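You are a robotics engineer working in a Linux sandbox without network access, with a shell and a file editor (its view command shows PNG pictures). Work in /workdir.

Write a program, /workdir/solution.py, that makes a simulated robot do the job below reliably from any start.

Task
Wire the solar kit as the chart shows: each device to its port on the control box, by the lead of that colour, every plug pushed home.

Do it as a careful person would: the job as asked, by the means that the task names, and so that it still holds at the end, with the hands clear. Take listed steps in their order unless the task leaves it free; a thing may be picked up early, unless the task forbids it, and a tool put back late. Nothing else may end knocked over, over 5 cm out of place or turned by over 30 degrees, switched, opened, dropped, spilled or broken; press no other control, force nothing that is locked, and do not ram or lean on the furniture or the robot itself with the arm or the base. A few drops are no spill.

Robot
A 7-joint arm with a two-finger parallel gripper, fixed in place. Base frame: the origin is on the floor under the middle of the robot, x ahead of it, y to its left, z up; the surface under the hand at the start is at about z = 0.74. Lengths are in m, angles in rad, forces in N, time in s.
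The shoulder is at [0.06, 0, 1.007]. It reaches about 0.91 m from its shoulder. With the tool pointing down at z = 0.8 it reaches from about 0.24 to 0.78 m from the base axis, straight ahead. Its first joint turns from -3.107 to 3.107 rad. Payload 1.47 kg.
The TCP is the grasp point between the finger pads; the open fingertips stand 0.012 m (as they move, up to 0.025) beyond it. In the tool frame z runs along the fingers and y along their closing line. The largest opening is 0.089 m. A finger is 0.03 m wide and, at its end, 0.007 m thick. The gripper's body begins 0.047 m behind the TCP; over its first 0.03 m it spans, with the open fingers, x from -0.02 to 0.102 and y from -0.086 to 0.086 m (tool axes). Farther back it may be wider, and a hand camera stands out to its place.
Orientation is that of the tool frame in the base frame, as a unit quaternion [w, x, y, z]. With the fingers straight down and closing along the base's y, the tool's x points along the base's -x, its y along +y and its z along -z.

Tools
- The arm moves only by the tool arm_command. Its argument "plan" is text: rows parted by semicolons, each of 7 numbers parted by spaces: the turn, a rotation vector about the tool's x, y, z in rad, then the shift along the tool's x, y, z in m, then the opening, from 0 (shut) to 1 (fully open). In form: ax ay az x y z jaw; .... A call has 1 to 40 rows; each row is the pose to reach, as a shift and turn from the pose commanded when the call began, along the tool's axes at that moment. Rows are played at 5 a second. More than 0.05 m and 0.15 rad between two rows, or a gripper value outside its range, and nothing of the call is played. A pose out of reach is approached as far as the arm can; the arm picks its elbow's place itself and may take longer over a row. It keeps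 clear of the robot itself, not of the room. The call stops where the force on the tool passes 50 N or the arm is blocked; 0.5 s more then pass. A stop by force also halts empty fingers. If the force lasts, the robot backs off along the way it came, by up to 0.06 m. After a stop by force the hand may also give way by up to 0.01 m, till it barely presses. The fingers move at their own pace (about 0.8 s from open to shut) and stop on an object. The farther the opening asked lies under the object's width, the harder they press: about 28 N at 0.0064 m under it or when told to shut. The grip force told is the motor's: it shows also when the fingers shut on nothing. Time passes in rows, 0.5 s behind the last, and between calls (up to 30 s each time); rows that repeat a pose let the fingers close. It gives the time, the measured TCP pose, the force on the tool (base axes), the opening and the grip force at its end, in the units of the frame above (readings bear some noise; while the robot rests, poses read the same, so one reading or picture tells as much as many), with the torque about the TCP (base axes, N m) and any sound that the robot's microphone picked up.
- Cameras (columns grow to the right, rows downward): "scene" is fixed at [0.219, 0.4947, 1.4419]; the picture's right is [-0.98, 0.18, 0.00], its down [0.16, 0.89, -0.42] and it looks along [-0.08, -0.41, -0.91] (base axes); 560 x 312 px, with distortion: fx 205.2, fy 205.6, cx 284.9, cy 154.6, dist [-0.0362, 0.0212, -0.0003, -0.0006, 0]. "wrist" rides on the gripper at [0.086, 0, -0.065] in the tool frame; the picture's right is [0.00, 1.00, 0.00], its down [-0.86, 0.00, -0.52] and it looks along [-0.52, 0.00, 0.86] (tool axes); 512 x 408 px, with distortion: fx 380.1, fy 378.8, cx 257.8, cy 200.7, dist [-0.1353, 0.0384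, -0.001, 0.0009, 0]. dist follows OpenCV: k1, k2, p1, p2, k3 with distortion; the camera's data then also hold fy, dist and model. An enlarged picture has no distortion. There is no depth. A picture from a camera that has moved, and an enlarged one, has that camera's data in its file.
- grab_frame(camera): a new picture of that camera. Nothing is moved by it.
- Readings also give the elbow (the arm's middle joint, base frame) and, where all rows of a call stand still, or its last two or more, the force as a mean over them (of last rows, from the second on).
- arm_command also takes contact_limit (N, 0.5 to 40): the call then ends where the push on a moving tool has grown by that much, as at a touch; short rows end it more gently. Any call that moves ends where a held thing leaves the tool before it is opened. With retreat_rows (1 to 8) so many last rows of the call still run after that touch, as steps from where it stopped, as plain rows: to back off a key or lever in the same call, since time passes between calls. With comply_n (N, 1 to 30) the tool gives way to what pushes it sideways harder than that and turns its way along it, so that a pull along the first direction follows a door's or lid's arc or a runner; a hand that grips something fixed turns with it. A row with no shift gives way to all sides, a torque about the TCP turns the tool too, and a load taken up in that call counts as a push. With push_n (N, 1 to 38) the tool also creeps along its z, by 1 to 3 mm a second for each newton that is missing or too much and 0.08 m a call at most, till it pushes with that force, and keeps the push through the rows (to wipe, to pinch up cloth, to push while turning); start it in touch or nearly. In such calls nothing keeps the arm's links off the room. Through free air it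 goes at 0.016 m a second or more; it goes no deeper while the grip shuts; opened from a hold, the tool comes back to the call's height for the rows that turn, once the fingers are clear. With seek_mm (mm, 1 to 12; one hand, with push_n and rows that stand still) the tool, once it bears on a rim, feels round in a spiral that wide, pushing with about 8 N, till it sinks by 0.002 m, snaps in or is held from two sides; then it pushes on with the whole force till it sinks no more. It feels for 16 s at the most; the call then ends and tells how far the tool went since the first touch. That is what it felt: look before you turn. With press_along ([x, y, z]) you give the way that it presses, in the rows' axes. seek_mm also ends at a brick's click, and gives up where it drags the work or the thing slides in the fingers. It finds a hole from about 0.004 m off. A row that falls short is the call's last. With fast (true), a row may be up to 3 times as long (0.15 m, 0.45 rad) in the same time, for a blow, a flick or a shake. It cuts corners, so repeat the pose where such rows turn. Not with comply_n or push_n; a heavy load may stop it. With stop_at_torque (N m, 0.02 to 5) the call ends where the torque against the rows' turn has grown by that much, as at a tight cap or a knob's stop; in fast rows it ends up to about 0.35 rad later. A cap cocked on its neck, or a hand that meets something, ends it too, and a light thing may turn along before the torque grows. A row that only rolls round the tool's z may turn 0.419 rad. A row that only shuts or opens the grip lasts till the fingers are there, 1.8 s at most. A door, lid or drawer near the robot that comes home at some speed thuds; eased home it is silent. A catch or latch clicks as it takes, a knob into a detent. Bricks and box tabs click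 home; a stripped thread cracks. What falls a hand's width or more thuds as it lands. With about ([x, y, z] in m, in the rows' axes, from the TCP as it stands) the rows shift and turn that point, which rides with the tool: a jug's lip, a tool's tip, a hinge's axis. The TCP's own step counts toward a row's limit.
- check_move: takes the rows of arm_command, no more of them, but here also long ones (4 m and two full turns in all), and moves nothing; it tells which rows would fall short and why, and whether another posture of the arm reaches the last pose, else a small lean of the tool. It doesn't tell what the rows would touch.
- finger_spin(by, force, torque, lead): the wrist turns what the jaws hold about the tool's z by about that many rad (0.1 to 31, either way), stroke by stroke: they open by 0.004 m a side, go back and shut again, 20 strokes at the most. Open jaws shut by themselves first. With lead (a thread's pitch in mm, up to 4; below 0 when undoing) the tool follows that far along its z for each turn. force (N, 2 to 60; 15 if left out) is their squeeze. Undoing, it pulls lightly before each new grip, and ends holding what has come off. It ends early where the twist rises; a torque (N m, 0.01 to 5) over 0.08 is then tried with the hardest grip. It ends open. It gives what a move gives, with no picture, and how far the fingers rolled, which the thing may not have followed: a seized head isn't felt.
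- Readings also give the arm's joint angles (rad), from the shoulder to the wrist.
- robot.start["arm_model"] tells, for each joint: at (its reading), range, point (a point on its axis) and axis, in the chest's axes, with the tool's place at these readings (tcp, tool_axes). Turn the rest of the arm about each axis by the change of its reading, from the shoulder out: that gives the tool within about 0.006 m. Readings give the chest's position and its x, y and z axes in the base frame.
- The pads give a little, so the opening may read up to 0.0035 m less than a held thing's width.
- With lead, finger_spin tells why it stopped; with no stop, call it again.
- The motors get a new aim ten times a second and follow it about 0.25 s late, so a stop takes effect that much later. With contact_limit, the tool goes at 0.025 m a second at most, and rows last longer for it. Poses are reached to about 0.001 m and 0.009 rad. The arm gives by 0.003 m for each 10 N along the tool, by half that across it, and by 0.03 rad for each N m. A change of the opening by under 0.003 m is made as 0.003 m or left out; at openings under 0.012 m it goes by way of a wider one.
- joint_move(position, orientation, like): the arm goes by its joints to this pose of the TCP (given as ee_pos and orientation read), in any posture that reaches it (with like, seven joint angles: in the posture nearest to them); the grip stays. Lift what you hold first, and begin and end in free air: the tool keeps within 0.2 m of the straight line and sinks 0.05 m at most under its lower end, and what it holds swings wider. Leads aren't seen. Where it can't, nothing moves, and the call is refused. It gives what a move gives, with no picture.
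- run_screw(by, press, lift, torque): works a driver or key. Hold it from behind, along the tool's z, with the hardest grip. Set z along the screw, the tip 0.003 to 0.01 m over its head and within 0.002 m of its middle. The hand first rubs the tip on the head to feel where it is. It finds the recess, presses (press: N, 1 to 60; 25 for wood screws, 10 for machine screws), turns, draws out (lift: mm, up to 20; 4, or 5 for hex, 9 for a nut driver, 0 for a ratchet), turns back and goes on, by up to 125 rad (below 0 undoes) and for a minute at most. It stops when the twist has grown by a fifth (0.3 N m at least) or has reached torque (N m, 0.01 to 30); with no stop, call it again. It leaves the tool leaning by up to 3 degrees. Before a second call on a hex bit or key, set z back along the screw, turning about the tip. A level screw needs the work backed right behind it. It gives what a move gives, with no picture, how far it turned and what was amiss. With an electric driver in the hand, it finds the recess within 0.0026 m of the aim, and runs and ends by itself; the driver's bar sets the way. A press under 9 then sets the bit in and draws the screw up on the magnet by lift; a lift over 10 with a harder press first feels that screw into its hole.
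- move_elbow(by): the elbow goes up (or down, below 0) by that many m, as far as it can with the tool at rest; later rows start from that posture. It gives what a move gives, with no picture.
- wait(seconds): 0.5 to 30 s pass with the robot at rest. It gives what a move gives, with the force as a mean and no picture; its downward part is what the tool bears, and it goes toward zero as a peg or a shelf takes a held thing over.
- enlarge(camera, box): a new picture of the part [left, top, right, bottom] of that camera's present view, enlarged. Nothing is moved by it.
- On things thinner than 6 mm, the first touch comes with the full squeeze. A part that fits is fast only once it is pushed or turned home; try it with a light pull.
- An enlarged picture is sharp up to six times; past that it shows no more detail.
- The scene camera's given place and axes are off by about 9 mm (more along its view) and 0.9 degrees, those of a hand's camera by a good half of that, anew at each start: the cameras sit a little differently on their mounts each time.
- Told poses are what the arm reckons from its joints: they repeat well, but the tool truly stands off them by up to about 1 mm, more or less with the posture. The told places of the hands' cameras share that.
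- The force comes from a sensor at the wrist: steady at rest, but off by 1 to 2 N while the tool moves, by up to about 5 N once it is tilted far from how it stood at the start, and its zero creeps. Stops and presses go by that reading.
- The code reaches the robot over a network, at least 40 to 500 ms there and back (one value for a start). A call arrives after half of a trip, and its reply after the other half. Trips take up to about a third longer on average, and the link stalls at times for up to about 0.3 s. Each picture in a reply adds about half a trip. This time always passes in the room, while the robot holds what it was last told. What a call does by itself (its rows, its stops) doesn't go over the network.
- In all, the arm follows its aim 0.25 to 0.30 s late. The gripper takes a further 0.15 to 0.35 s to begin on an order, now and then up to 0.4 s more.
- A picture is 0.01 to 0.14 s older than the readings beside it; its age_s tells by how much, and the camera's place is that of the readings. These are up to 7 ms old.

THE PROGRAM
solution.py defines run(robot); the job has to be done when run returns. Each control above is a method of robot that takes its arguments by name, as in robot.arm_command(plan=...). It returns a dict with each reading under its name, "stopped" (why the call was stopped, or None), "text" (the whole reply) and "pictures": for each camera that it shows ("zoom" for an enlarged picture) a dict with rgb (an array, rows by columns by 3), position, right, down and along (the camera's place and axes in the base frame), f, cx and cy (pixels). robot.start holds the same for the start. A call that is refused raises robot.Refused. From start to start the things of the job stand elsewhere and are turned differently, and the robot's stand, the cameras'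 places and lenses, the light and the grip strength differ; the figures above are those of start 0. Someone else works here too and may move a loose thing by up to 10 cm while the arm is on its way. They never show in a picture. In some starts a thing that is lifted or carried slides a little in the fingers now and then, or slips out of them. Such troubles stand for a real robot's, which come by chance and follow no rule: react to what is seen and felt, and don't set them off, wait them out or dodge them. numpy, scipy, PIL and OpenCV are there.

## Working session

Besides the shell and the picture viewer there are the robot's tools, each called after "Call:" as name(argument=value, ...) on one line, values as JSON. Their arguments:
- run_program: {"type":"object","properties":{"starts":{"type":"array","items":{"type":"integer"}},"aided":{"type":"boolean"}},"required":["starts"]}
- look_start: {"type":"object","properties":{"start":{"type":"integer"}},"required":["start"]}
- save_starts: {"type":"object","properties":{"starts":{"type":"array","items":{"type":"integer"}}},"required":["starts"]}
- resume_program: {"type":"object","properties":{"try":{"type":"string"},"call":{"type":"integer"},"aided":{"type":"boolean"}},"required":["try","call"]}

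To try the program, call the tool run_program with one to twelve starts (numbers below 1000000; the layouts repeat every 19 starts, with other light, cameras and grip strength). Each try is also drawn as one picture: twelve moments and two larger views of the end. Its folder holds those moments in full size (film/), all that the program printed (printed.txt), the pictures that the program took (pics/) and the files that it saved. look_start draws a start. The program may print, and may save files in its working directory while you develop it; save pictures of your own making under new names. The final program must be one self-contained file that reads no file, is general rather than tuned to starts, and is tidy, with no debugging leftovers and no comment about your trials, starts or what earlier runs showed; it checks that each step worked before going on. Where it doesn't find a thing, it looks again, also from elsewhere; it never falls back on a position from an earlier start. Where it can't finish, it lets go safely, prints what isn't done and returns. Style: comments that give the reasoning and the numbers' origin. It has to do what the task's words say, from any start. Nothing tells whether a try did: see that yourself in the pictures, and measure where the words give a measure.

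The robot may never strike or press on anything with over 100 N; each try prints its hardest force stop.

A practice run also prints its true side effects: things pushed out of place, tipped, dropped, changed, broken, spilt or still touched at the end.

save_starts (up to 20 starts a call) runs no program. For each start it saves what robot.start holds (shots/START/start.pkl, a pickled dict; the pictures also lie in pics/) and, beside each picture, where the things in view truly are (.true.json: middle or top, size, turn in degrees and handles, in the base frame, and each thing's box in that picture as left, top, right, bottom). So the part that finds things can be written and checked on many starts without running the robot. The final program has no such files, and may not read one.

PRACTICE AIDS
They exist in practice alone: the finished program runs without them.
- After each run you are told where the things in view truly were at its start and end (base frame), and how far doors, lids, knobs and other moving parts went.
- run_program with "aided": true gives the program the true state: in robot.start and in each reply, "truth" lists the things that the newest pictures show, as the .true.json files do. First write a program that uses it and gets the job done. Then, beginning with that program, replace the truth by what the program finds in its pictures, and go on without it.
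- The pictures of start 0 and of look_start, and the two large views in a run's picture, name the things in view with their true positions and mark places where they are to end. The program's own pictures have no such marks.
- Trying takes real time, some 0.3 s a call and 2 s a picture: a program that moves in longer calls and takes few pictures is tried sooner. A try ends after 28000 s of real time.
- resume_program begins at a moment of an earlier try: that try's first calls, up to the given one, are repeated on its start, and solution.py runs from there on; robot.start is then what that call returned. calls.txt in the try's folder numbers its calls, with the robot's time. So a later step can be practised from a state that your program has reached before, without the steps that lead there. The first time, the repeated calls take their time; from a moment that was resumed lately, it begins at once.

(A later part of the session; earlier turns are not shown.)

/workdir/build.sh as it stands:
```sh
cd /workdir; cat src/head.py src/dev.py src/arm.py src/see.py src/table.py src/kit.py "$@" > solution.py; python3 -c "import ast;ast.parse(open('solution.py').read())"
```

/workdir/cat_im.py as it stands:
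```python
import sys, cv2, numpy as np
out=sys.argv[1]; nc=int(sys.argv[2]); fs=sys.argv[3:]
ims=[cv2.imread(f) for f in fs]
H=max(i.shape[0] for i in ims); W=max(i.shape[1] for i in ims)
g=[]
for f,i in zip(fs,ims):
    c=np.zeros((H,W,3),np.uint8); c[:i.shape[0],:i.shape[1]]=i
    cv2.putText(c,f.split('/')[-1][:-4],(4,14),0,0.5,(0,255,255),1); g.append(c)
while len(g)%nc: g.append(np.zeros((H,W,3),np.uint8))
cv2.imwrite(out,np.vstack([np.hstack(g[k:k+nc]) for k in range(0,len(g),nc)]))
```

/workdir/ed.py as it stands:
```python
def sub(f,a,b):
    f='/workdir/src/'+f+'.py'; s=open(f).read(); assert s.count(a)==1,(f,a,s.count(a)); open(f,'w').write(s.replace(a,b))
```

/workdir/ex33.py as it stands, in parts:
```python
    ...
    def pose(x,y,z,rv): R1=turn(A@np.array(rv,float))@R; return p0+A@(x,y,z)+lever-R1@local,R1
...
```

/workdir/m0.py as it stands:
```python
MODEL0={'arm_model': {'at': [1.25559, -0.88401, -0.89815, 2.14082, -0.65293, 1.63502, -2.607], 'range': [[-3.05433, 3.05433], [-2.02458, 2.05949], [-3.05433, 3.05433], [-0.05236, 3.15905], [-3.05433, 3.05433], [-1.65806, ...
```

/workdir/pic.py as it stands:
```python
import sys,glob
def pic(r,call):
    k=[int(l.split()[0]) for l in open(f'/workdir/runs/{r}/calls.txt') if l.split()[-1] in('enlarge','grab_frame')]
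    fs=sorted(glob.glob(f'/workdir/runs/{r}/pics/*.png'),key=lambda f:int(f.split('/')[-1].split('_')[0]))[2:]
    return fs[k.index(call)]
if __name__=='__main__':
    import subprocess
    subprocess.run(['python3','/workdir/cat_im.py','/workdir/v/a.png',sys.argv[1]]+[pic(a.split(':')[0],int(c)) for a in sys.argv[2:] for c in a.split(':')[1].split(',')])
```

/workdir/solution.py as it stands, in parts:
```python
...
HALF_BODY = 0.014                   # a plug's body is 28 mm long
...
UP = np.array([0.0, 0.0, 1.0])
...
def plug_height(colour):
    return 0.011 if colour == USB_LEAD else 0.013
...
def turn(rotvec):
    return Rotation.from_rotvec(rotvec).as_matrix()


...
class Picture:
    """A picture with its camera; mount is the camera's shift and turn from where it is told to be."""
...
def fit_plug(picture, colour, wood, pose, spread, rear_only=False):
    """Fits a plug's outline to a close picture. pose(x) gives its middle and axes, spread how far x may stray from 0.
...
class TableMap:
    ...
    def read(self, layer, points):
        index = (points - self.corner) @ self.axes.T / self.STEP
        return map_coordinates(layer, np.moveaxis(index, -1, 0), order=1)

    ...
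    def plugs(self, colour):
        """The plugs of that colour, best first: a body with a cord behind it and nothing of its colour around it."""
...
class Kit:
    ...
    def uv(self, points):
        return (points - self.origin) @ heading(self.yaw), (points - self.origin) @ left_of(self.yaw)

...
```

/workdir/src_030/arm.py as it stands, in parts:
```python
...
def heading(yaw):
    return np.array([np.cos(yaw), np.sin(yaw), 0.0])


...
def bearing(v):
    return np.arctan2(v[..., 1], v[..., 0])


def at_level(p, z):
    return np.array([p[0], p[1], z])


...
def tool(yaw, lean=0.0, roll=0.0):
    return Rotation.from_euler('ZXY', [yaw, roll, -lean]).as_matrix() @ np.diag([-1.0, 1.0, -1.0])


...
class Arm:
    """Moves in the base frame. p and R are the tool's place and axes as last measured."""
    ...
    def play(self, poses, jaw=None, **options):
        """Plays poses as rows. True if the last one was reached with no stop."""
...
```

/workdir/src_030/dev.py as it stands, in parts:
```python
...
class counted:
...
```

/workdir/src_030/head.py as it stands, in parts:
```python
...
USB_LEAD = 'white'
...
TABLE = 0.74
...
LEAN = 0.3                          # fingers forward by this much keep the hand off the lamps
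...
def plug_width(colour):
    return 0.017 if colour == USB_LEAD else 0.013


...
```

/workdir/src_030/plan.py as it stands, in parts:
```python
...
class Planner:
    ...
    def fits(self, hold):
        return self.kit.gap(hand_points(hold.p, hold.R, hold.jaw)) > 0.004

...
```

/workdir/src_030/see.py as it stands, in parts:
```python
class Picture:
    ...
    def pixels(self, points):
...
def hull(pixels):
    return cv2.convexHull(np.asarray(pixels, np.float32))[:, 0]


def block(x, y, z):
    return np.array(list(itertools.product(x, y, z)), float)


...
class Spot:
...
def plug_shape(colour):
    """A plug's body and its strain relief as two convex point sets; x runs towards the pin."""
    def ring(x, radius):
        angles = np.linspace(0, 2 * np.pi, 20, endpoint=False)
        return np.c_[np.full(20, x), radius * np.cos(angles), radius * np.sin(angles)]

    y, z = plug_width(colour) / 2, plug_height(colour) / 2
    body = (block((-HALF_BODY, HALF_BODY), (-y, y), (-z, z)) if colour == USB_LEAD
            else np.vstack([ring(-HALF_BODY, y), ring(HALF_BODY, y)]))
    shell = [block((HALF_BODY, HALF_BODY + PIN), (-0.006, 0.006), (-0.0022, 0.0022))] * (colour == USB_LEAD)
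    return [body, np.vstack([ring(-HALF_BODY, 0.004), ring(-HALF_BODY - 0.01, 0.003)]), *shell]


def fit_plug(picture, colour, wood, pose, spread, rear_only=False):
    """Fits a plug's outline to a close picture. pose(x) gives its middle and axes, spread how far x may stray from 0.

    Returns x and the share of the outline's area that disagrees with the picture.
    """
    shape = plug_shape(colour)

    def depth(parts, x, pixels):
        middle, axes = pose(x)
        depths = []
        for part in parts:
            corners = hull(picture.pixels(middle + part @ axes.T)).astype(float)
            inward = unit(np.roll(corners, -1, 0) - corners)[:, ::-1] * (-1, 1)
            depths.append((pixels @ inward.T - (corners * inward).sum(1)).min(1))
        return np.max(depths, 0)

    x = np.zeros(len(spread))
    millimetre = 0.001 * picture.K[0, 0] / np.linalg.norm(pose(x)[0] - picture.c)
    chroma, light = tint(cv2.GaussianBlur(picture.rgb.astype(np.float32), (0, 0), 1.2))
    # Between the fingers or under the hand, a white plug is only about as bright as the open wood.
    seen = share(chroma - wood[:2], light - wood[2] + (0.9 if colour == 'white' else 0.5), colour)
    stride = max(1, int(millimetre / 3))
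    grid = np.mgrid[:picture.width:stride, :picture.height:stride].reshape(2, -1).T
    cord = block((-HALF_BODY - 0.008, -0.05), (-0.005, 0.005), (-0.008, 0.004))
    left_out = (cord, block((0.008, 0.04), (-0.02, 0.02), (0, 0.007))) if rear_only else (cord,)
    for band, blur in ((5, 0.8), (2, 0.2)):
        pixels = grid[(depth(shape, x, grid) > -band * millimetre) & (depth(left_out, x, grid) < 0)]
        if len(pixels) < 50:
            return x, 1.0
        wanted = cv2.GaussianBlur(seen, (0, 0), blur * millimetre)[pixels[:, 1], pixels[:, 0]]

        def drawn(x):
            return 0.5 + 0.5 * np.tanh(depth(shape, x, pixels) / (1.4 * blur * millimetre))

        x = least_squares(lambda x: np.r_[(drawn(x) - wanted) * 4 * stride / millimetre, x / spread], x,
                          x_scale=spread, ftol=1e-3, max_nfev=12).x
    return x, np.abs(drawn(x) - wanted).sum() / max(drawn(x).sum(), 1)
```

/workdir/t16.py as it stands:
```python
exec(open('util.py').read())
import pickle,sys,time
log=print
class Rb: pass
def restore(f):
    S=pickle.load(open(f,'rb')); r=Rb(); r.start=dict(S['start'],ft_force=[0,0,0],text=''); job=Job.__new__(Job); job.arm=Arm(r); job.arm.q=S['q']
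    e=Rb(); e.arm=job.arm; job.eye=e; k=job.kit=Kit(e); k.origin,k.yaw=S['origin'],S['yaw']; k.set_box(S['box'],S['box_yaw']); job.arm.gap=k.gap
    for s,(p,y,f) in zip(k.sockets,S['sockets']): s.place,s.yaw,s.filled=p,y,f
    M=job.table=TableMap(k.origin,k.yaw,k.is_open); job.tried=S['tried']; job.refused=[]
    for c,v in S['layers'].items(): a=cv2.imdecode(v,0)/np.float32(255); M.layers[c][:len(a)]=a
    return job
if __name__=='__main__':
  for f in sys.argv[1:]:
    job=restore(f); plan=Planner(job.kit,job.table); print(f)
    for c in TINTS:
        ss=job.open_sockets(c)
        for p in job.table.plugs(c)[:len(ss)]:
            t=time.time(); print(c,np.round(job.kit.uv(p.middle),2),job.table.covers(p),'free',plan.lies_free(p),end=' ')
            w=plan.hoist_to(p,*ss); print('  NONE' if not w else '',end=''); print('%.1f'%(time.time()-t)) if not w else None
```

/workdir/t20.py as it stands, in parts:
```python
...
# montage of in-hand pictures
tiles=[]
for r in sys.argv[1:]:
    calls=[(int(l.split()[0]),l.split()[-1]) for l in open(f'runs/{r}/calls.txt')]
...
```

```bash
cd /workdir && cp solution_030.py solution.py && cat util.py | head -20 && cat > t22.py <<'E'
import sys; a=sys.argv; sys.argv=['']; __name__='x'; exec(open('t16.py').read()); sys.argv=a
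import re,json
from pic import pic
log=lambda *a,**k:None
def load(f,mount):
    d=json.load(open(f[:-4]+'.json')); d['rgb']=cv2.imread(f)[:,:,::-1].copy()
    for k in('position','right','down','along'): d[k]=np.array(d[k])
    return Picture(d,mount)
def lying(plug,x):
    z=plug_height(plug.colour)/2*(np.cos(x[3])-1)+HALF_BODY*abs(np.sin(x[3]))
    return plug.middle+(x[0],x[1],z),turn(UP*(plug.yaw+x[2]))@turn((0,x[3],0))
for r in sys.argv[1:]:
    en=[int(l.split()[0]) for l in open(f'runs/{r}/calls.txt') if l.split()[-1]=='enlarge']; txt=open(f'runs/{r}/log.txt').read(); out=[]
    for m in re.finditer(r'>> plug in (\w+) \[\s*(\S+)\s+([^\s\]]+)\s*\] (.*?) t \S+ call (\d+)',txt):
        blk=txt[m.end():].split('\n>>')[0]; q=re.search(r'fit .* call (\d+)',blk)
        if not q: continue
        c=int(q[1])-txt[:m.end()+q.end()].count('REFUSED'); c=min(en,key=lambda e:abs(e-c))
        f=f'runs/{r}/state_%03d.pkl'%int(m[5]); job=restore(f); S=pickle.load(open(f,'rb'))
        plug=min(job.table.plugs(m[1]),key=lambda p:np.linalg.norm(np.array(job.kit.uv(p.middle))-(float(m[2]),float(m[3]))))
        P=load(pic(r,c),S['mount'])
        x,mis=fit_plug(P,m[1],S['wood'],lambda x:lying(plug,x),np.array((0.006,0.006,0.2,0.2)))
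        F=[-float(q[1]) for q in re.finditer(r'^\s+\[.*?\] \[\s*(\S+)',blk,re.M)]
        out.append('%s%s %+.2f m%.2f F%.0f'%(m[1][0],'P' if 'port' in m[4] else 'D',x[3],mis,max(F or [0])))
    print(r[-2:],' | '.join(out))
E
python3 t22.py 030_start39 030_start40 030_start50 030_start25 030_start27 030_start29
```

```text
for f in ('head','dev','arm','see','table','kit','plan','job'): exec(open(f'/workdir/src/{f}.py').read())
import json,glob
def load(png,mount=np.zeros(6)):
    d=json.load(open(png[:-3]+'json')); d={k:(np.array(v) if isinstance(v,list) else v) for k,v in d.items()}
    d['rgb']=cv2.imread(png)[:,:,::-1].copy(); return Picture(d,np.array(mount))
39 wP +0.10 m0.14 F12 | wD +0.01 m0.08 F19 | bP +0.06 m0.05 F11 | bD +0.04 m0.06 F26 | gP +0.06 m0.06 F18 | gD +0.04 m0.08 F16 | yP +0.02 m0.03 F28 | yP -0.00 m0.10 F14 | yD +0.03 m0.09 F20 | rP +0.03 m0.04 F8 | rD +0.06 m0.07 F20
40 gP +0.01 m0.06 F9 | gD +0.01 m0.05 F15 | yP +0.01 m0.03 F13 | yD +0.02 m0.08 F18 | bP +0.02 m0.05 F22 | bD +0.05 m0.06 F15 | wP +0.09 m0.13 F30
50 wP +0.20 m0.16 F11 | wD +0.03 m0.07 F18 | gP +0.01 m0.07 F11 | gD +0.01 m0.06 F8 | rP -0.00 m0.08 F11 | rD +0.00 m0.06 F11 | bP +0.00 m0.05 F21 | bP -0.00 m0.24 F10 | bD -0.00 m0.07 F22 | yP +0.05 m0.05 F12 | yD -0.02 m0.21 F14
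25 wP +0.07 m0.23 F12 | wD +0.02 m0.07 F13 | gP +0.04 m0.07 F12 | gD +0.00 m0.07 F12 | yP +0.00 m0.05 F11 | yD +0.02 m0.20 F14 | bP +0.01 m0.06 F12 | bD -0.00 m0.27 F19 | rP +0.05 m0.07 F14 | rD -0.00 m0.09 F19
27 gP +0.01 m0.06 F12 | gD +0.07 m0.05 F18 | wP +0.05 m0.16 F11 | wD +0.19 m0.14 F12 | yP -0.00 m0.04 F13 | yD +0.01 m0.08 F22 | rP +0.01 m0.07 F10 | rD +0.01 m0.08 F9 | bP +0.01 m0.05 F14 | bD +0.02 m0.06 F18
29 bP +0.05 m0.05 F9 | bD +0.07 m0.05 F27 | yP -0.14 m0.08 F12 | yD +0.13 m0.36 F17 | gP -0.02 m0.06 F0 | gP +0.03 m0.06 F0 | wP +0.10 m0.18 F11 | wD +0.00 m0.08 F14 | gP +0.08 m0.09 F8 | gD +0.09 m0.09 F26 | rP +0.02 m0.09 F10 | rD +0.01 m0.07 F0 | rD +0.04 m0.08 F11
```

```bash
cd /workdir && python3 - <<'E'
s=open('t22.py').read()
s=s.replace("HALF_BODY*abs(np.sin(x[3]))","HALF_BODY*np.sin(x[3])")
s=s.replace("        x,mis=fit_plug(P,m[1],S['wood'],lambda x:lying(plug,x),np.array((0.006,0.006,0.2,0.2)))\n",
"""        x,mis=fit_plug(P,m[1],S['wood'],lambda x:lying(plug,x),np.array((0.006,0.006,0.2,0.3)))
        x0=x; x,mis=fit_plug(P,m[1],S['wood'],lambda x:lying(plug,x+x0),np.array((0.006,0.006,0.2,0.3))); x=x+x0
        mid,ax=lying(plug,x); im=P.rgb[:,:,::-1].copy()
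        for part in plug_shape(m[1]): cv2.polylines(im,[np.int32(hull(P.pixels(mid+part@ax.T))*16)],True,(255,0,255),1,16,4)
        u,v=np.int32(P.pixels(mid)); im=cv2.getRectSubPix(im,(150,290),(int(u),int(v)-15)); cv2.putText(im,'%s %+.2f'%(r[-2:],x[3]),(2,14),0,0.5,(0,255,255),1)
        if abs(x[3])>0.065 or mis>0.15: tiles.append(im)
""").replace("for r in sys.argv[1:]:","tiles=[]\nfor r in sys.argv[1:]:")
s+="""
while len(tiles)%10: tiles.append(tiles[0]*0)
cv2.imwrite('v/a.png',np.vstack([np.hstack(tiles[k:k+10]) for k in range(0,len(tiles),10)]))
"""
open('t22.py','w').write(s)
E
python3 t22.py 030_start39 030_start40 030_start50 030_start25 030_start27 030_start29
```

```text
39 wP +0.07 m0.15 F12 | wD +0.03 m0.07 F19 | bP -0.01 m0.05 F11 | bD +0.07 m0.06 F26 | gP +0.02 m0.07 F18 | gD +0.08 m0.07 F16 | yP +0.01 m0.03 F28 | yP -0.00 m0.10 F14 | yD +0.09 m0.08 F20 | rP +0.05 m0.04 F8 | rD +0.06 m0.07 F20
40 gP +0.07 m0.05 F9 | gD +0.05 m0.05 F15 | yP +0.03 m0.03 F13 | yD +0.01 m0.08 F18 | bP +0.03 m0.05 F22 | bD +0.01 m0.06 F15 | wP +0.02 m0.15 F30
50 wP +0.13 m0.18 F11 | wD -0.02 m0.09 F18 | gP +0.06 m0.07 F11 | gD +0.01 m0.07 F8 | rP -0.00 m0.06 F11 | rD +0.01 m0.06 F11 | bP +0.03 m0.05 F21 | bP +0.03 m0.04 F10 | bD +0.04 m0.06 F22 | yP +0.09 m0.03 F12 | yD +0.04 m0.20 F14
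25 wP +0.15 m0.17 F12 | wD +0.02 m0.07 F13 | gP +0.01 m0.07 F12 | gD +0.03 m0.07 F12 | yP +0.00 m0.04 F11 | yD +0.15 m0.19 F14 | bP -0.01 m0.06 F12 | bD +0.06 m0.25 F19 | rP -0.00 m0.07 F14 | rD +0.01 m0.09 F19
27 gP +0.03 m0.06 F12 | gD +0.02 m0.06 F18 | wP +0.15 m0.14 F11 | wD +0.19 m0.14 F12 | yP +0.03 m0.03 F13 | yD +0.05 m0.07 F22 | rP +0.06 m0.06 F10 | rD +0.10 m0.07 F9 | bP +0.01 m0.05 F14 | bD +0.02 m0.05 F18
29 bP +0.11 m0.04 F9 | bD +0.08 m0.05 F27 | yP +0.06 m0.03 F12 | yD +0.14 m0.36 F17 | gP -0.03 m0.06 F0 | gP +0.01 m0.06 F0 | wP +0.15 m0.16 F11 | wD -0.07 m0.08 F14 | gP +0.11 m0.08 F8 | gD +0.17 m0.08 F26 | rP +0.05 m0.09 F10 | rD +0.02 m0.07 F0 | rD +0.08 m0.07 F11
```

View /workdir/v/a.png

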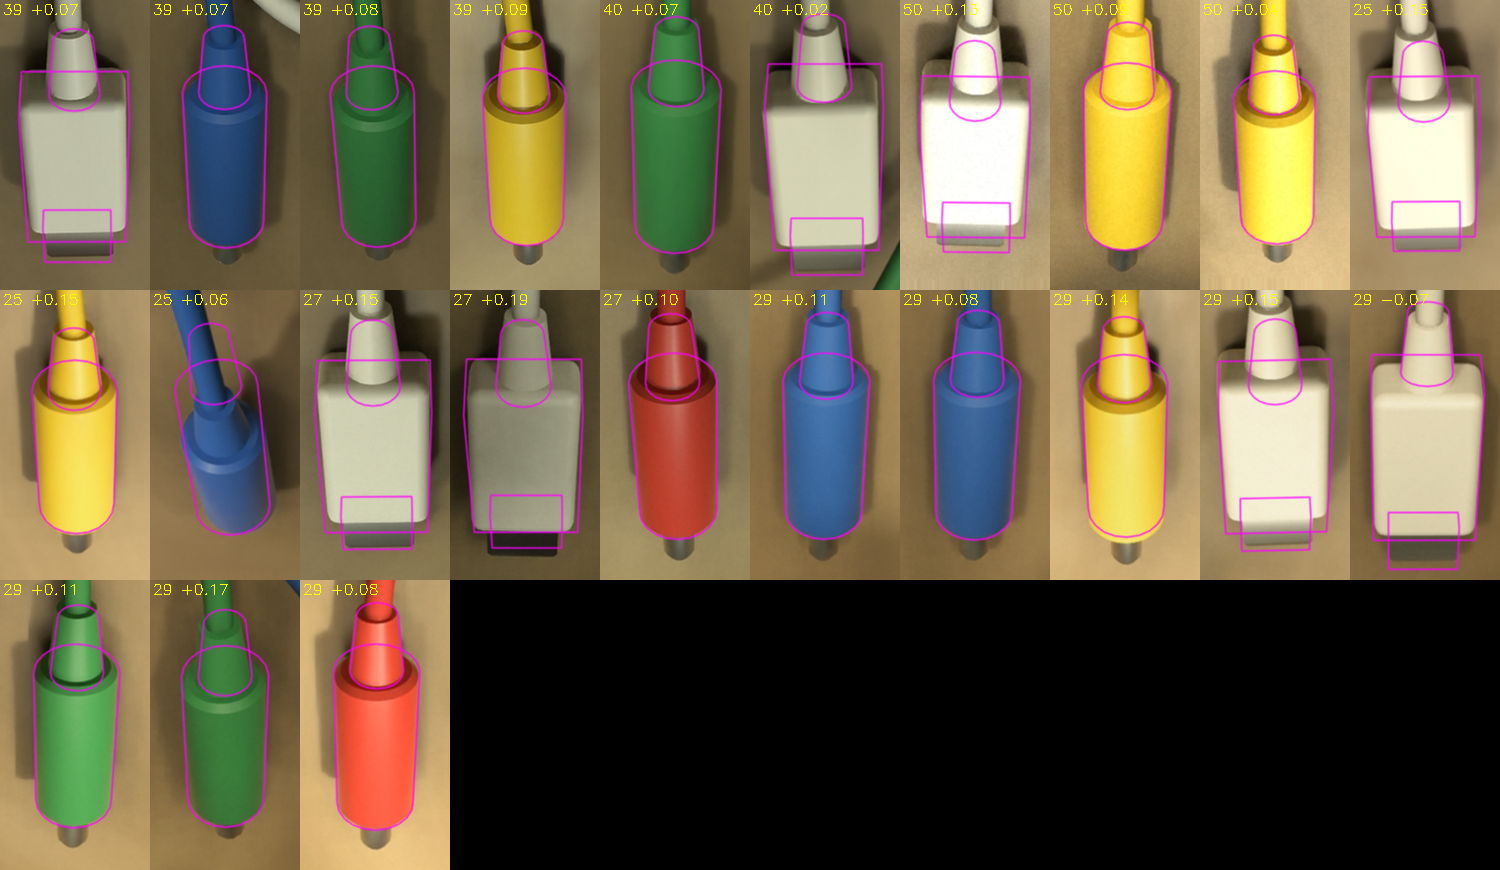

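```bash
cd /workdir && python3 - <<'E'
import re,numpy as np,glob
res={}
for f in sorted(glob.glob('runs/0[23][035]_start*/log.txt')):
    txt=open(f).read(); first={}; F={}
    for m in re.finditer(r'^   (\w+) 2 (\[.*\])$',txt,re.M):
        P=eval(m[2])
        if m[1] not in first and len(P)==2: first[m[1]]=P
    for m in re.finditer(r'>> plug in (\w+) \[\s*(\S+)\s+([^\s\]]+)\s*\] (.*?) t ',txt):
        blk=txt[m.end():].split('\n>>')[0]; c=m[1]
        Fs=[-float(q[1]) for q in re.finditer(r'^\s+\[.*?\] \[\s*(\S+)',blk,re.M)]
        if not Fs or c not in first or 'missed' in blk.split('insert')[1][:8]: continue
        p=np.array([float(m[2]),float(m[3])]); P=first[c]; d=[np.hypot(*(p-q[:2])) for q in P]
        if c not in F:
            k=int(np.argmin(d))
            if d[k]>0.012: F[c]=None; continue
            me,ot=P[k],P[1-k]; left=np.cross([np.cos(me[2]),np.sin(me[2]),0],[me[0]-ot[0],me[1]-ot[1],0])[2]>0
            F[c]=[('outer' if me[0]<ot[0] else 'inner','L' if left else 'R','P' if 'port' in m[4] else 'D'),max(Fs)]
        elif F[c] and len(F[c])==2: F[c].append(max(Fs))
    for c,v in F.items():
        if v: res.setdefault(v[0],[]).append(c[0]+'/'.join('%.0f'%x for x in v[1:]))
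for k,v in sorted(res.items()): print(k,' '.join(v))
E
```

```text
('inner', 'L', 'D') b25/10 y19/12 b28/14 g13 y22/14 y8/11 b25
('inner', 'L', 'P') b20/12 b22/15 b21/10
('inner', 'R', 'D') w15/11 w16/12 r12/9
('inner', 'R', 'P') r16/9 w30
('outer', 'L', 'D') w13/15 r9/10 w12/15
('outer', 'L', 'P') r14/16 w19/17 w12/20 r10/12 w11/11 r10/14 w13/13 r9/16 w11/15 r14/19 r10/9 w11/14 r10/11 w12/19 w11/18
('outer', 'R', 'D') g10 y9/12 g14/11
('outer', 'R', 'P') y14/28 g9/14 b11/22 g11/8 y14/12 y12/9 b12/24 y11/18 b12/29 y10/12 g12/12 y11/14 g12/18 y13/22 b14/18 b9/27 y12/17 b11/26 g9/15 y13/18
```

```bash
cd /workdir && cat > ex34.py <<'E'
def run(robot):
    robot.start.update(MODEL0); robot=counted(robot); arm=Arm(robot); arm.jaw=0
    yaw=bearing(-arm.R[:,0]); R=tool(yaw,LEAN); inward=heading(yaw); A=turn(UP*yaw); start=p0=arm.p.copy()
    arm.play([(start,R)]*2); zero=arm.force; out=[]; zt=np.array(arm.reply['ft_torque']); local=R.T@A@(0.030,0,-0.022)
    def state():
        f=arm.force-zero
        return f,-f@inward,(arm.p-p0)@inward
    def show(t=''):
        f,push,gone=state(); d=(arm.p-p0)@A*1e3; m=(np.array(arm.reply['ft_torque'])-zt-np.cross(arm.R@local,f))@A*100
        out.append('%s%.1f,%.1f,%.1f:%.0f,%.0f,%.0f t%.0f'%(t,*d,push,(f@A)[1],f[2],m[1]))
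    def go(want):
        nonlocal start
        f,push,gone=state()
        if 2<abs(push)<12: start=start+np.clip((f+push*inward)*0.00015,-0.0005,0.0005)
        step=np.clip((want-push)*0.0004,-0.002,0.0018 if push<12 else 0.003)
        arm.play([(start+inward*(gone+step)+UP*(0.0004+0.3*step*(push>2)),R)]*2); show()
    for _ in range(22):
        go(36)
        if arm.snaps or state()[2]>0.019: break
    print(' | '.join(out),arm.snaps)
E
sh build.sh src/plan.py m0.py ex34.py
```

```text
(no output)
```

Call:
resume_program(try="030_start29", call=80)

```text
start 29: the program ran to its end; ended at 188 s after 14 calls; force stops 0; side effects: solar blue lead b is still touched; picture: runs/036_start29/film.png
truly, at the start (base frame, m): yellow lead middle [0.522, 0.161, 0.742]; yellow plug middle [0.49, 0.025, 0.746], turned 176.0 degrees; yellow plug middle [0.535, 0.022, 0.746], turned 176.0 degrees; red lead middle [0.306, -0.187, 0.742]; red plug middle [0.297, -0.048, 0.746], turned -6.0 degrees; red plug middle [0.342, -0.052, 0.746], turned -6.0 degrees; blue lead middle [0.363, 0.224, 0.742]; blue plug middle [0.325, 0.089, 0.746], turned 174.0 degrees; blue plug middle [0.37, 0.084, 0.746], turned 174.0 degrees; green lead middle [0.518, 0.251, 0.743]; green plug middle [0.479, 0.126, 0.746], turned 156.0 degrees; green plug middle [0.52, 0.108, 0.746], turned 156.0 degrees; white lead middle [0.482, -0.229, 0.742]; white plug middle [0.417, -0.11, 0.745], turned 26.0 degrees; white plug middle [0.457, -0.09, 0.745], turned 26.0 degrees
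truly, at the end (base frame, m): yellow plug middle [0.491, 0.025, 0.747], turned 176.0 degrees; yellow plug middle [0.535, 0.022, 0.746], turned 176.0 degrees; red lead middle [0.306, -0.187, 0.742]; red plug middle [0.297, -0.048, 0.746], turned -6.0 degrees; red plug middle [0.342, -0.052, 0.746], turned -6.0 degrees; blue lead middle [0.46, -0.012, 0.77]; blue plug middle [0.54, -0.09, 0.777], turned 89.0 degrees; white lead middle [0.482, -0.229, 0.742]; white plug middle [0.417, -0.11, 0.745], turned 26.0 degrees; white plug middle [0.457, -0.09, 0.745], turned 26.0 degrees; control box middle [0.628, 0.083, 0.793], turned -93.0 degrees; wiring chart middle [0.81, 0.03, 0.891], turned -88.0 degrees
2.6,0.0,1.1:-0,-0,0 t0 | 3.3,0.1,-0.2:0,0,-0 t-1 | 5.2,0.2,0.8:0,0,-0 t1 | 6.4,-0.1,0.0:2,1,-1 t-1 | 6.9,-0.1,0.0:5,0,-1 t-1 | 7.0,0.0,0.0:9,-0,0 t-2 | 7.0,0.2,-0.3:10,0,-2 t-1 | 7.8,0.3,-0.2:13,1,-2 t1 | 9.5,0.7,0.1:15,1,-2 t5 | 10.2,0.7,0.2:22,2,0 t1 | 11.4,0.4,0.4:25,3,1 t-1 | 13.6,0.8,0.8:26,3,1 t4 | 17.8,0.8,0.6:24,3,-1 t-9 1
```

```bash
cd /workdir && cat ed.py; python3 - <<'E'
from ed import sub
sub('see','''def fit_plug(picture, colour, wood, pose, spread, rear_only=False):
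    """Fits a plug's outline to a close picture. pose(x) gives its middle and axes, spread how far x may stray from 0.
''','''def fit_plug(picture, colour, wood, pose, x, spread, rear_only=False):
    """Fits a plug's outline to a close picture. pose(x) gives its middle and axes, spread how far x may stray.
''')
sub('see','''    x = np.zeros(len(spread))
    millimetre''','''    guess = x = np.array(x, float)
    millimetre''')
sub('see','''x / spread], x,
                          x_scale=spread, ftol=1e-3, max_nfev=12).x''','''(x - guess) / spread], x,
                          x_scale=spread, ftol=1e-3, max_nfev=12, method='dogbox').x''')
s=open('t22.py').read()
a=s.index('def lying'); b=s.index('tiles=[]')
s=s[:a]+'''def lying(plug,x):
    nose,axes=at_level(plug.middle+heading(plug.yaw)*HALF_BODY,TABLE)+(x[0],x[1],0),turn(UP*(plug.yaw+x[2]))@turn((0,x[3],0))
    return nose+axes@(-HALF_BODY,0,plug_height(plug.colour)/2),axes
'''+s[b:]
a=s.index('        x,mis=fit_plug'); b=s.index('        mid,ax=')
s=s[:a]+'''        t0=time.time(); fits=[fit_plug(P,m[1],S['wood'],lambda x:lying(plug,x),(0,0,0,p),np.array((0.006,0.006,0.2,0.3))) for p in (0,0.4)]
        x,mis=min(fits,key=lambda f:f[1]); T=time.time()-t0
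'''+s[b:]
s=s.replace("'%s%s %+.2f m%.2f F%.0f'%(m[1][0],'P' if 'port' in m[4] else 'D',x[3],mis,max(F or [0]))","'%s %.0f/%.0f m%.0f'%(m[1][0],fits[0][0][3]*100,fits[1][0][3]*100,mis*100)").replace("' | '.join(out))","' | '.join(out),'%.1fs'%T)")
open('t22.py','w').write(s)
E
python3 t22.py 030_start39 030_start40 030_start50 030_start25 030_start27 030_start29
```

```text
def sub(f,a,b):
    f='/workdir/src/'+f+'.py'; s=open(f).read(); assert s.count(a)==1,(f,a,s.count(a)); open(f,'w').write(s.replace(a,b))
39 w 3/30 m9 | w 3/34 m7 | b 3/42 m5 | b 2/38 m6 | g 1/38 m6 | g 5/34 m7 | y 4/33 m3 | y 0/24 m6 | y 2/31 m8 | r 0/29 m4 | r 1/39 m8 1.0s
40 g 1/30 m6 | g 4/33 m5 | y 2/29 m3 | y 1/39 m7 | b 3/32 m5 | b 4/13 m6 | w 6/34 m10 0.4s
50 w 15/35 m17 | w 1/34 m7 | g -0/32 m7 | g 1/38 m6 | r 1/28 m7 | r 0/22 m6 | b 2/36 m5 | b -2/36 m5 | b -10/40 m6 | y 13/38 m4 | y 2/29 m21 0.3s
25 w 6/37 m18 | w 2/38 m7 | g 4/9 m6 | g 1/37 m7 | y 3/34 m4 | y -1/37 m20 | b -0/30 m6 | b 0/47 m11 | r 1/38 m7 | r -2/31 m8 1.0s
27 g 2/19 m5 | g 1/40 m6 | w -5/34 m11 | w 24/37 m12 | y 0/39 m4 | y 2/40 m8 | r 2/40 m7 | r -3/36 m7 | b 2/40 m5 | b -0/37 m6 0.3s
29 b 3/20 m4 | b 2/38 m5 | y 2/41 m6 | y 3/37 m35 | g 6/43 m4 | g 3/40 m6 | w 1/37 m15 | w 5/34 m7 | g 6/30 m7 | g 6/31 m9 | r 2/32 m7 | r 7/34 m6 | r 3/40 m7 0.3s
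```

```bash
cd /workdir && python3 - <<'E'
from ed import sub
sub('see','''            corners = hull(picture.pixels(middle + part @ axes.T)).astype(float)
''','''            corners = picture.pixels(middle + part @ axes.T)
            corners = corners[cv2.convexHull(np.float32(corners), returnPoints=False)[:, 0]]    # in full precision
''')
sub('see',", max_nfev=12, method='dogbox').x",", max_nfev=12).x")
E
python3 t22.py 030_start39 030_start40 030_start50 030_start25 030_start27 030_start29
```

```text
39 w 31/32 m8 | w 13/12 m5 | b 15/15 m4 | b 18/18 m5 | g 14/14 m4 | g 22/23 m5 | y 12/12 m2 | y 19/17 m6 | y 14/12 m8 | r 13/12 m3 | r 16/14 m6 0.9s
40 g 15/14 m4 | g 14/14 m4 | y 11/11 m1 | y 16/15 m5 | b 15/14 m4 | b 18/19 m4 | w 27/31 m9 0.5s
50 w 28/31 m12 | w 11/11 m4 | g -56/15 m5 | g 14/-4 m5 | r 13/13 m4 | r 9/10 m4 | b 12/-5 m3 | b 10/-3 m3 | b 16/15 m5 | y 10/11 m3 | y 10/11 m19 0.3s
25 w 30/31 m13 | w 13/13 m5 | g 13/13 m5 | g 14/14 m5 | y 12/12 m2 | y 17/15 m19 | b 13/12 m5 | b 48/47 m10 | r 14/13 m5 | r 13/12 m7 1.0s
27 g 15/14 m5 | g 14/13 m5 | w 31/31 m10 | w 34/38 m11 | y 14/13 m2 | y 16/14 m6 | r 15/15 m5 | r 12/13 m6 | b 15/14 m4 | b 13/12 m4 0.3s
29 b 15/14 m4 | b 16/15 m4 | y 14/13 m2 | y 25/-72 m36 | g 14/14 m3 | g 16/15 m4 | w 32/32 m11 | w 14/13 m5 | g 21/22 m7 | g 26/27 m5 | r 17/17 m6 | r 16/15 m5 | r 17/17 m6 0.3s
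```

View /workdir/v/a.png

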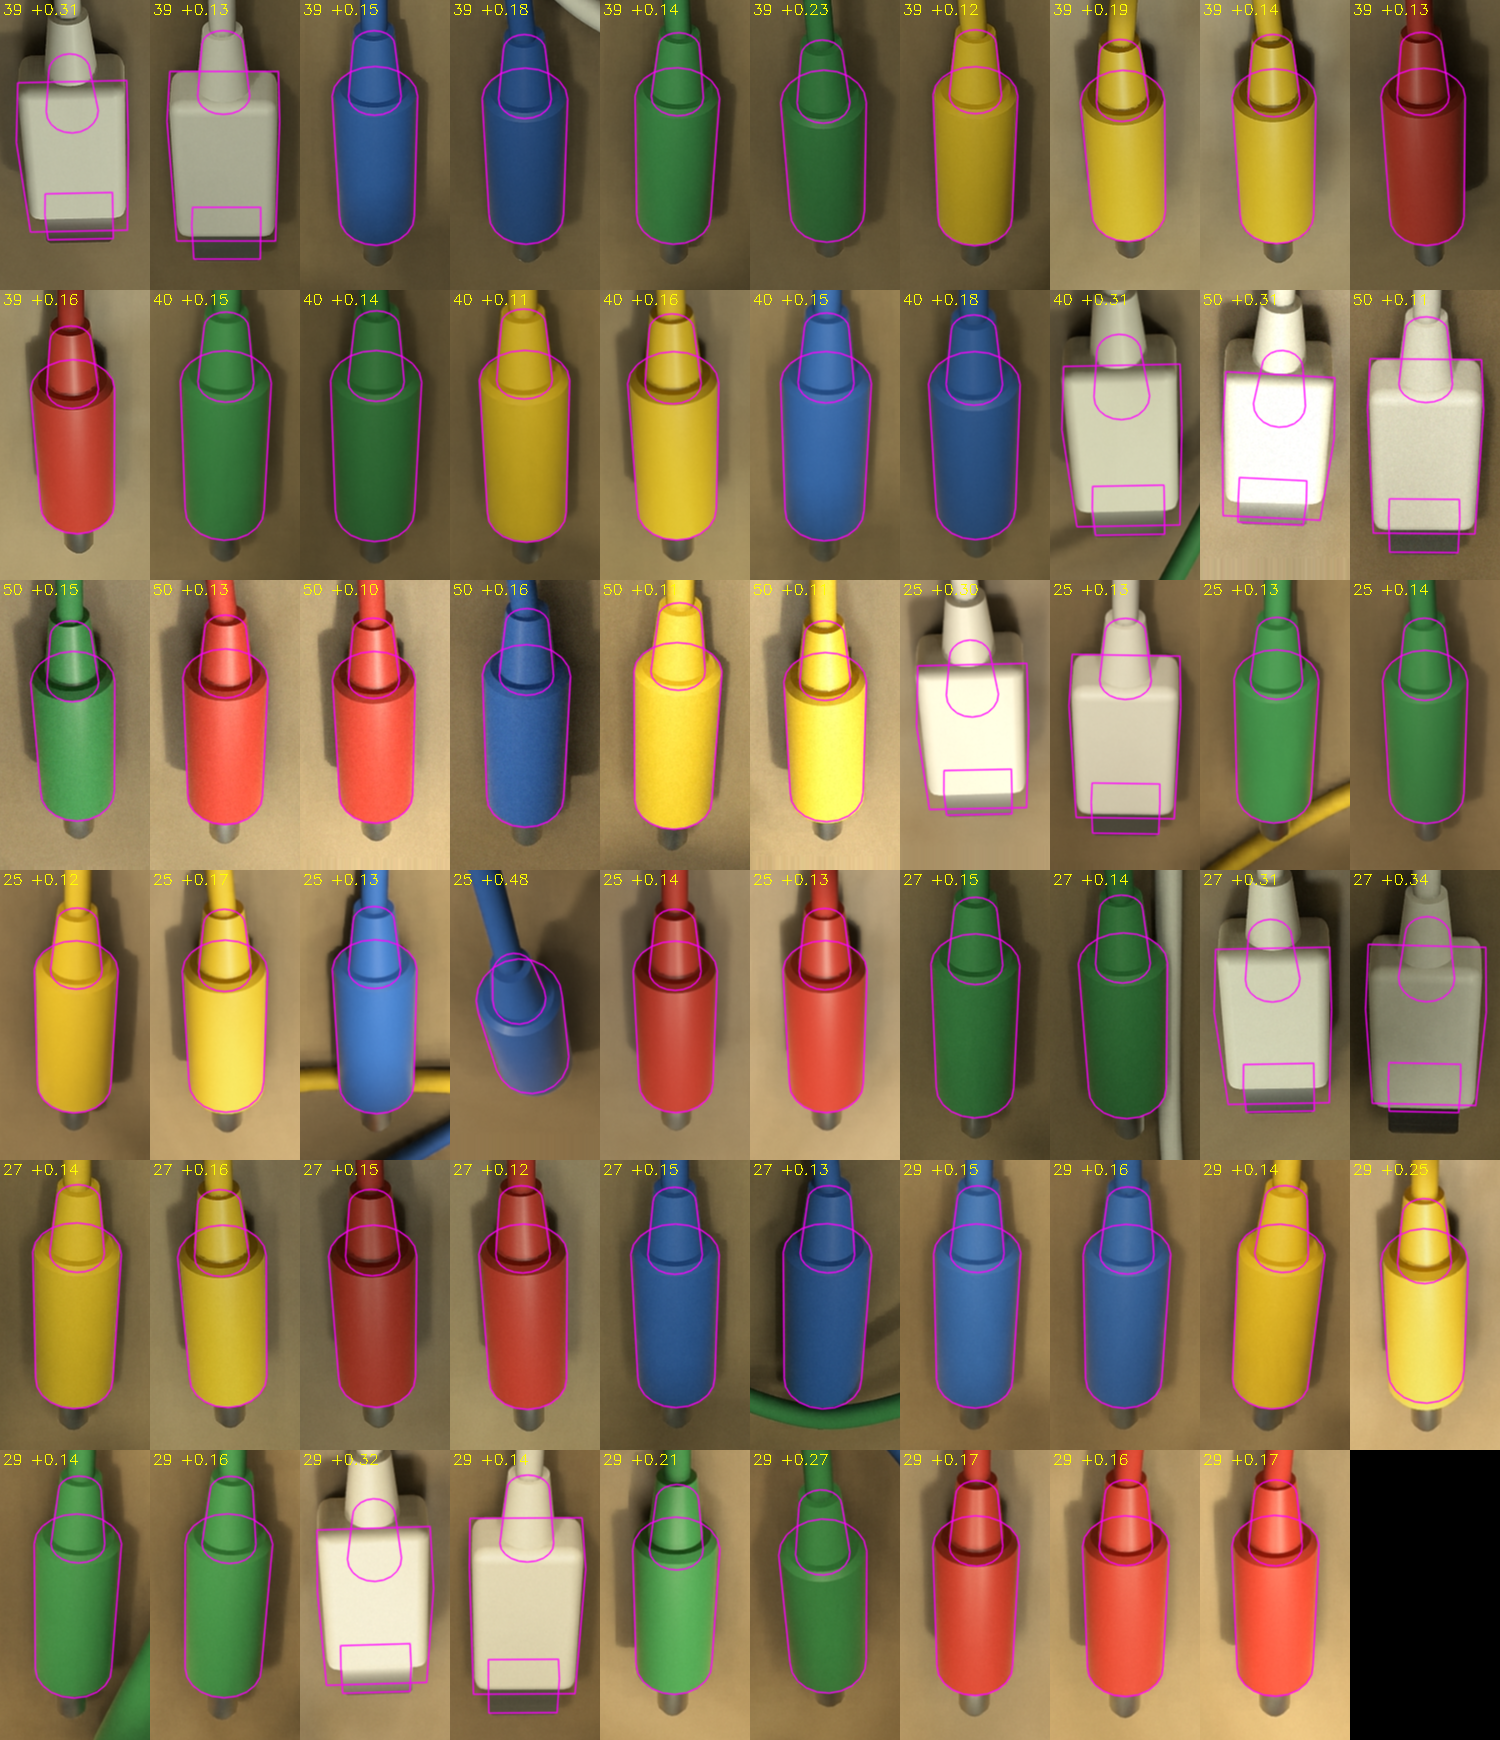

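```bash
cd /workdir && python3 - <<'E'
from ed import sub
sub('see','''    y, z = plug_width(colour) / 2, plug_height(colour) / 2
    body = (block((-HALF_BODY, HALF_BODY), (-y, y), (-z, z)) if colour == USB_LEAD
            else np.vstack([ring(-HALF_BODY, y), ring(HALF_BODY, y)]))
''','''    y, z, bevel = plug_width(colour) / 2, plug_height(colour) / 2, 0.0012
    body = np.vstack([block((x,), (less - y, y - less), (less - z, z - less)) if colour == USB_LEAD else ring(x, y - less)
                      for end in (-1, 1) for x, less in ((end * HALF_BODY, bevel), (end * (HALF_BODY - bevel), 0))])
''')
sub('see','''x_scale=spread, ftol=1e-3, max_nfev=12).x''','''bounds=(guess - 3.5 * spread, guess + 3.5 * spread), x_scale=spread, ftol=1e-3, max_nfev=12).x''')
s=open('t22.py').read()
s=s.replace("(0,0,0,p),np.array((0.006,0.006,0.2,0.3))) for p in (0,0.4)]","(0,0,0,p),np.array((0.006,0.006,0.2,sp))) for p,sp in ((0.3,0.12),(0,0.001))]")
s=s.replace("'%s %.0f/%.0f m%.0f'%(m[1][0],fits[0][0][3]*100,fits[1][0][3]*100,mis*100)","'%s %.0f m%.0f/%.0f d%.1f'%(m[1][0],fits[0][0][3]*100,fits[0][1]*100,fits[1][1]*100,(fits[0][0]-fits[1][0])[:2]@heading(plug.yaw)[:2]*1e3)")
open('t22.py','w').write(s)
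E
python3 t22.py 030_start39 030_start40 030_start50 030_start25 030_start27 030_start29
```

```text
39 w 29 m7/13 d-1.4 | w 9 m4/6 d-1.2 | b -6 m2/3 d0.9 | b -1 m3/3 d0.1 | g -7 m3/4 d1.1 | g 8 m4/4 d-1.3 | y -8 m2/3 d1.2 | y 3 m6/7 d-0.4 | y -7 m7/8 d1.0 | r -8 m2/3 d1.3 | r -5 m5/6 d0.7 1.0s
40 g -7 m3/4 d1.1 | g -8 m3/4 d1.2 | y -9 m3/3 d1.3 | y -5 m5/6 d0.7 | b -6 m2/3 d0.9 | b 0 m3/3 d-0.1 | w 27 m7/12 d-1.4 0.4s
50 w 28 m11/19 d-1.6 | w 8 m3/4 d-0.9 | g 6 m5/5 d-0.7 | g -6 m4/5 d0.9 | r -5 m4/5 d0.7 | r -8 m4/6 d1.2 | b -8 m3/4 d1.3 | b -6 m3/4 d1.1 | b -4 m4/4 d0.7 | y 0 m2/5 d0.3 | y -6 m19/21 d1.1 0.3s
25 w 28 m12/19 d-1.5 | w 9 m4/6 d-1.3 | g -5 m4/5 d0.8 | g -4 m4/4 d0.6 | y -6 m2/3 d0.9 | y 1 m18/18 d-0.1 | b -7 m3/4 d1.1 | b 43 m11/23 d-5.6 | r -3 m4/5 d0.4 | r -5 m6/7 d0.7 0.9s
27 g -6 m3/4 d1.0 | g -9 m3/4 d1.3 | w 28 m8/14 d-1.2 | w 36 m12/16 d-4.8 | y -7 m2/3 d1.0 | y -5 m5/6 d0.7 | r -2 m4/4 d0.3 | r -3 m5/6 d0.4 | b -6 m3/3 d1.0 | b -9 m3/4 d1.4 0.3s
29 b -7 m2/3 d1.1 | b -6 m3/4 d0.9 | y -7 m2/3 d1.0 | y 13 m35/34 d-2.4 | g -7 m2/3 d1.0 | g -7 m3/4 d1.0 | w 29 m10/17 d-1.7 | w 10 m4/6 d-1.2 | g 7 m6/6 d-0.9 | g 14 m5/6 d-2.2 | r 1 m6/6 d-0.1 | r -4 m4/5 d0.7 | r -1 m5/6 d0.2 0.3s
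```

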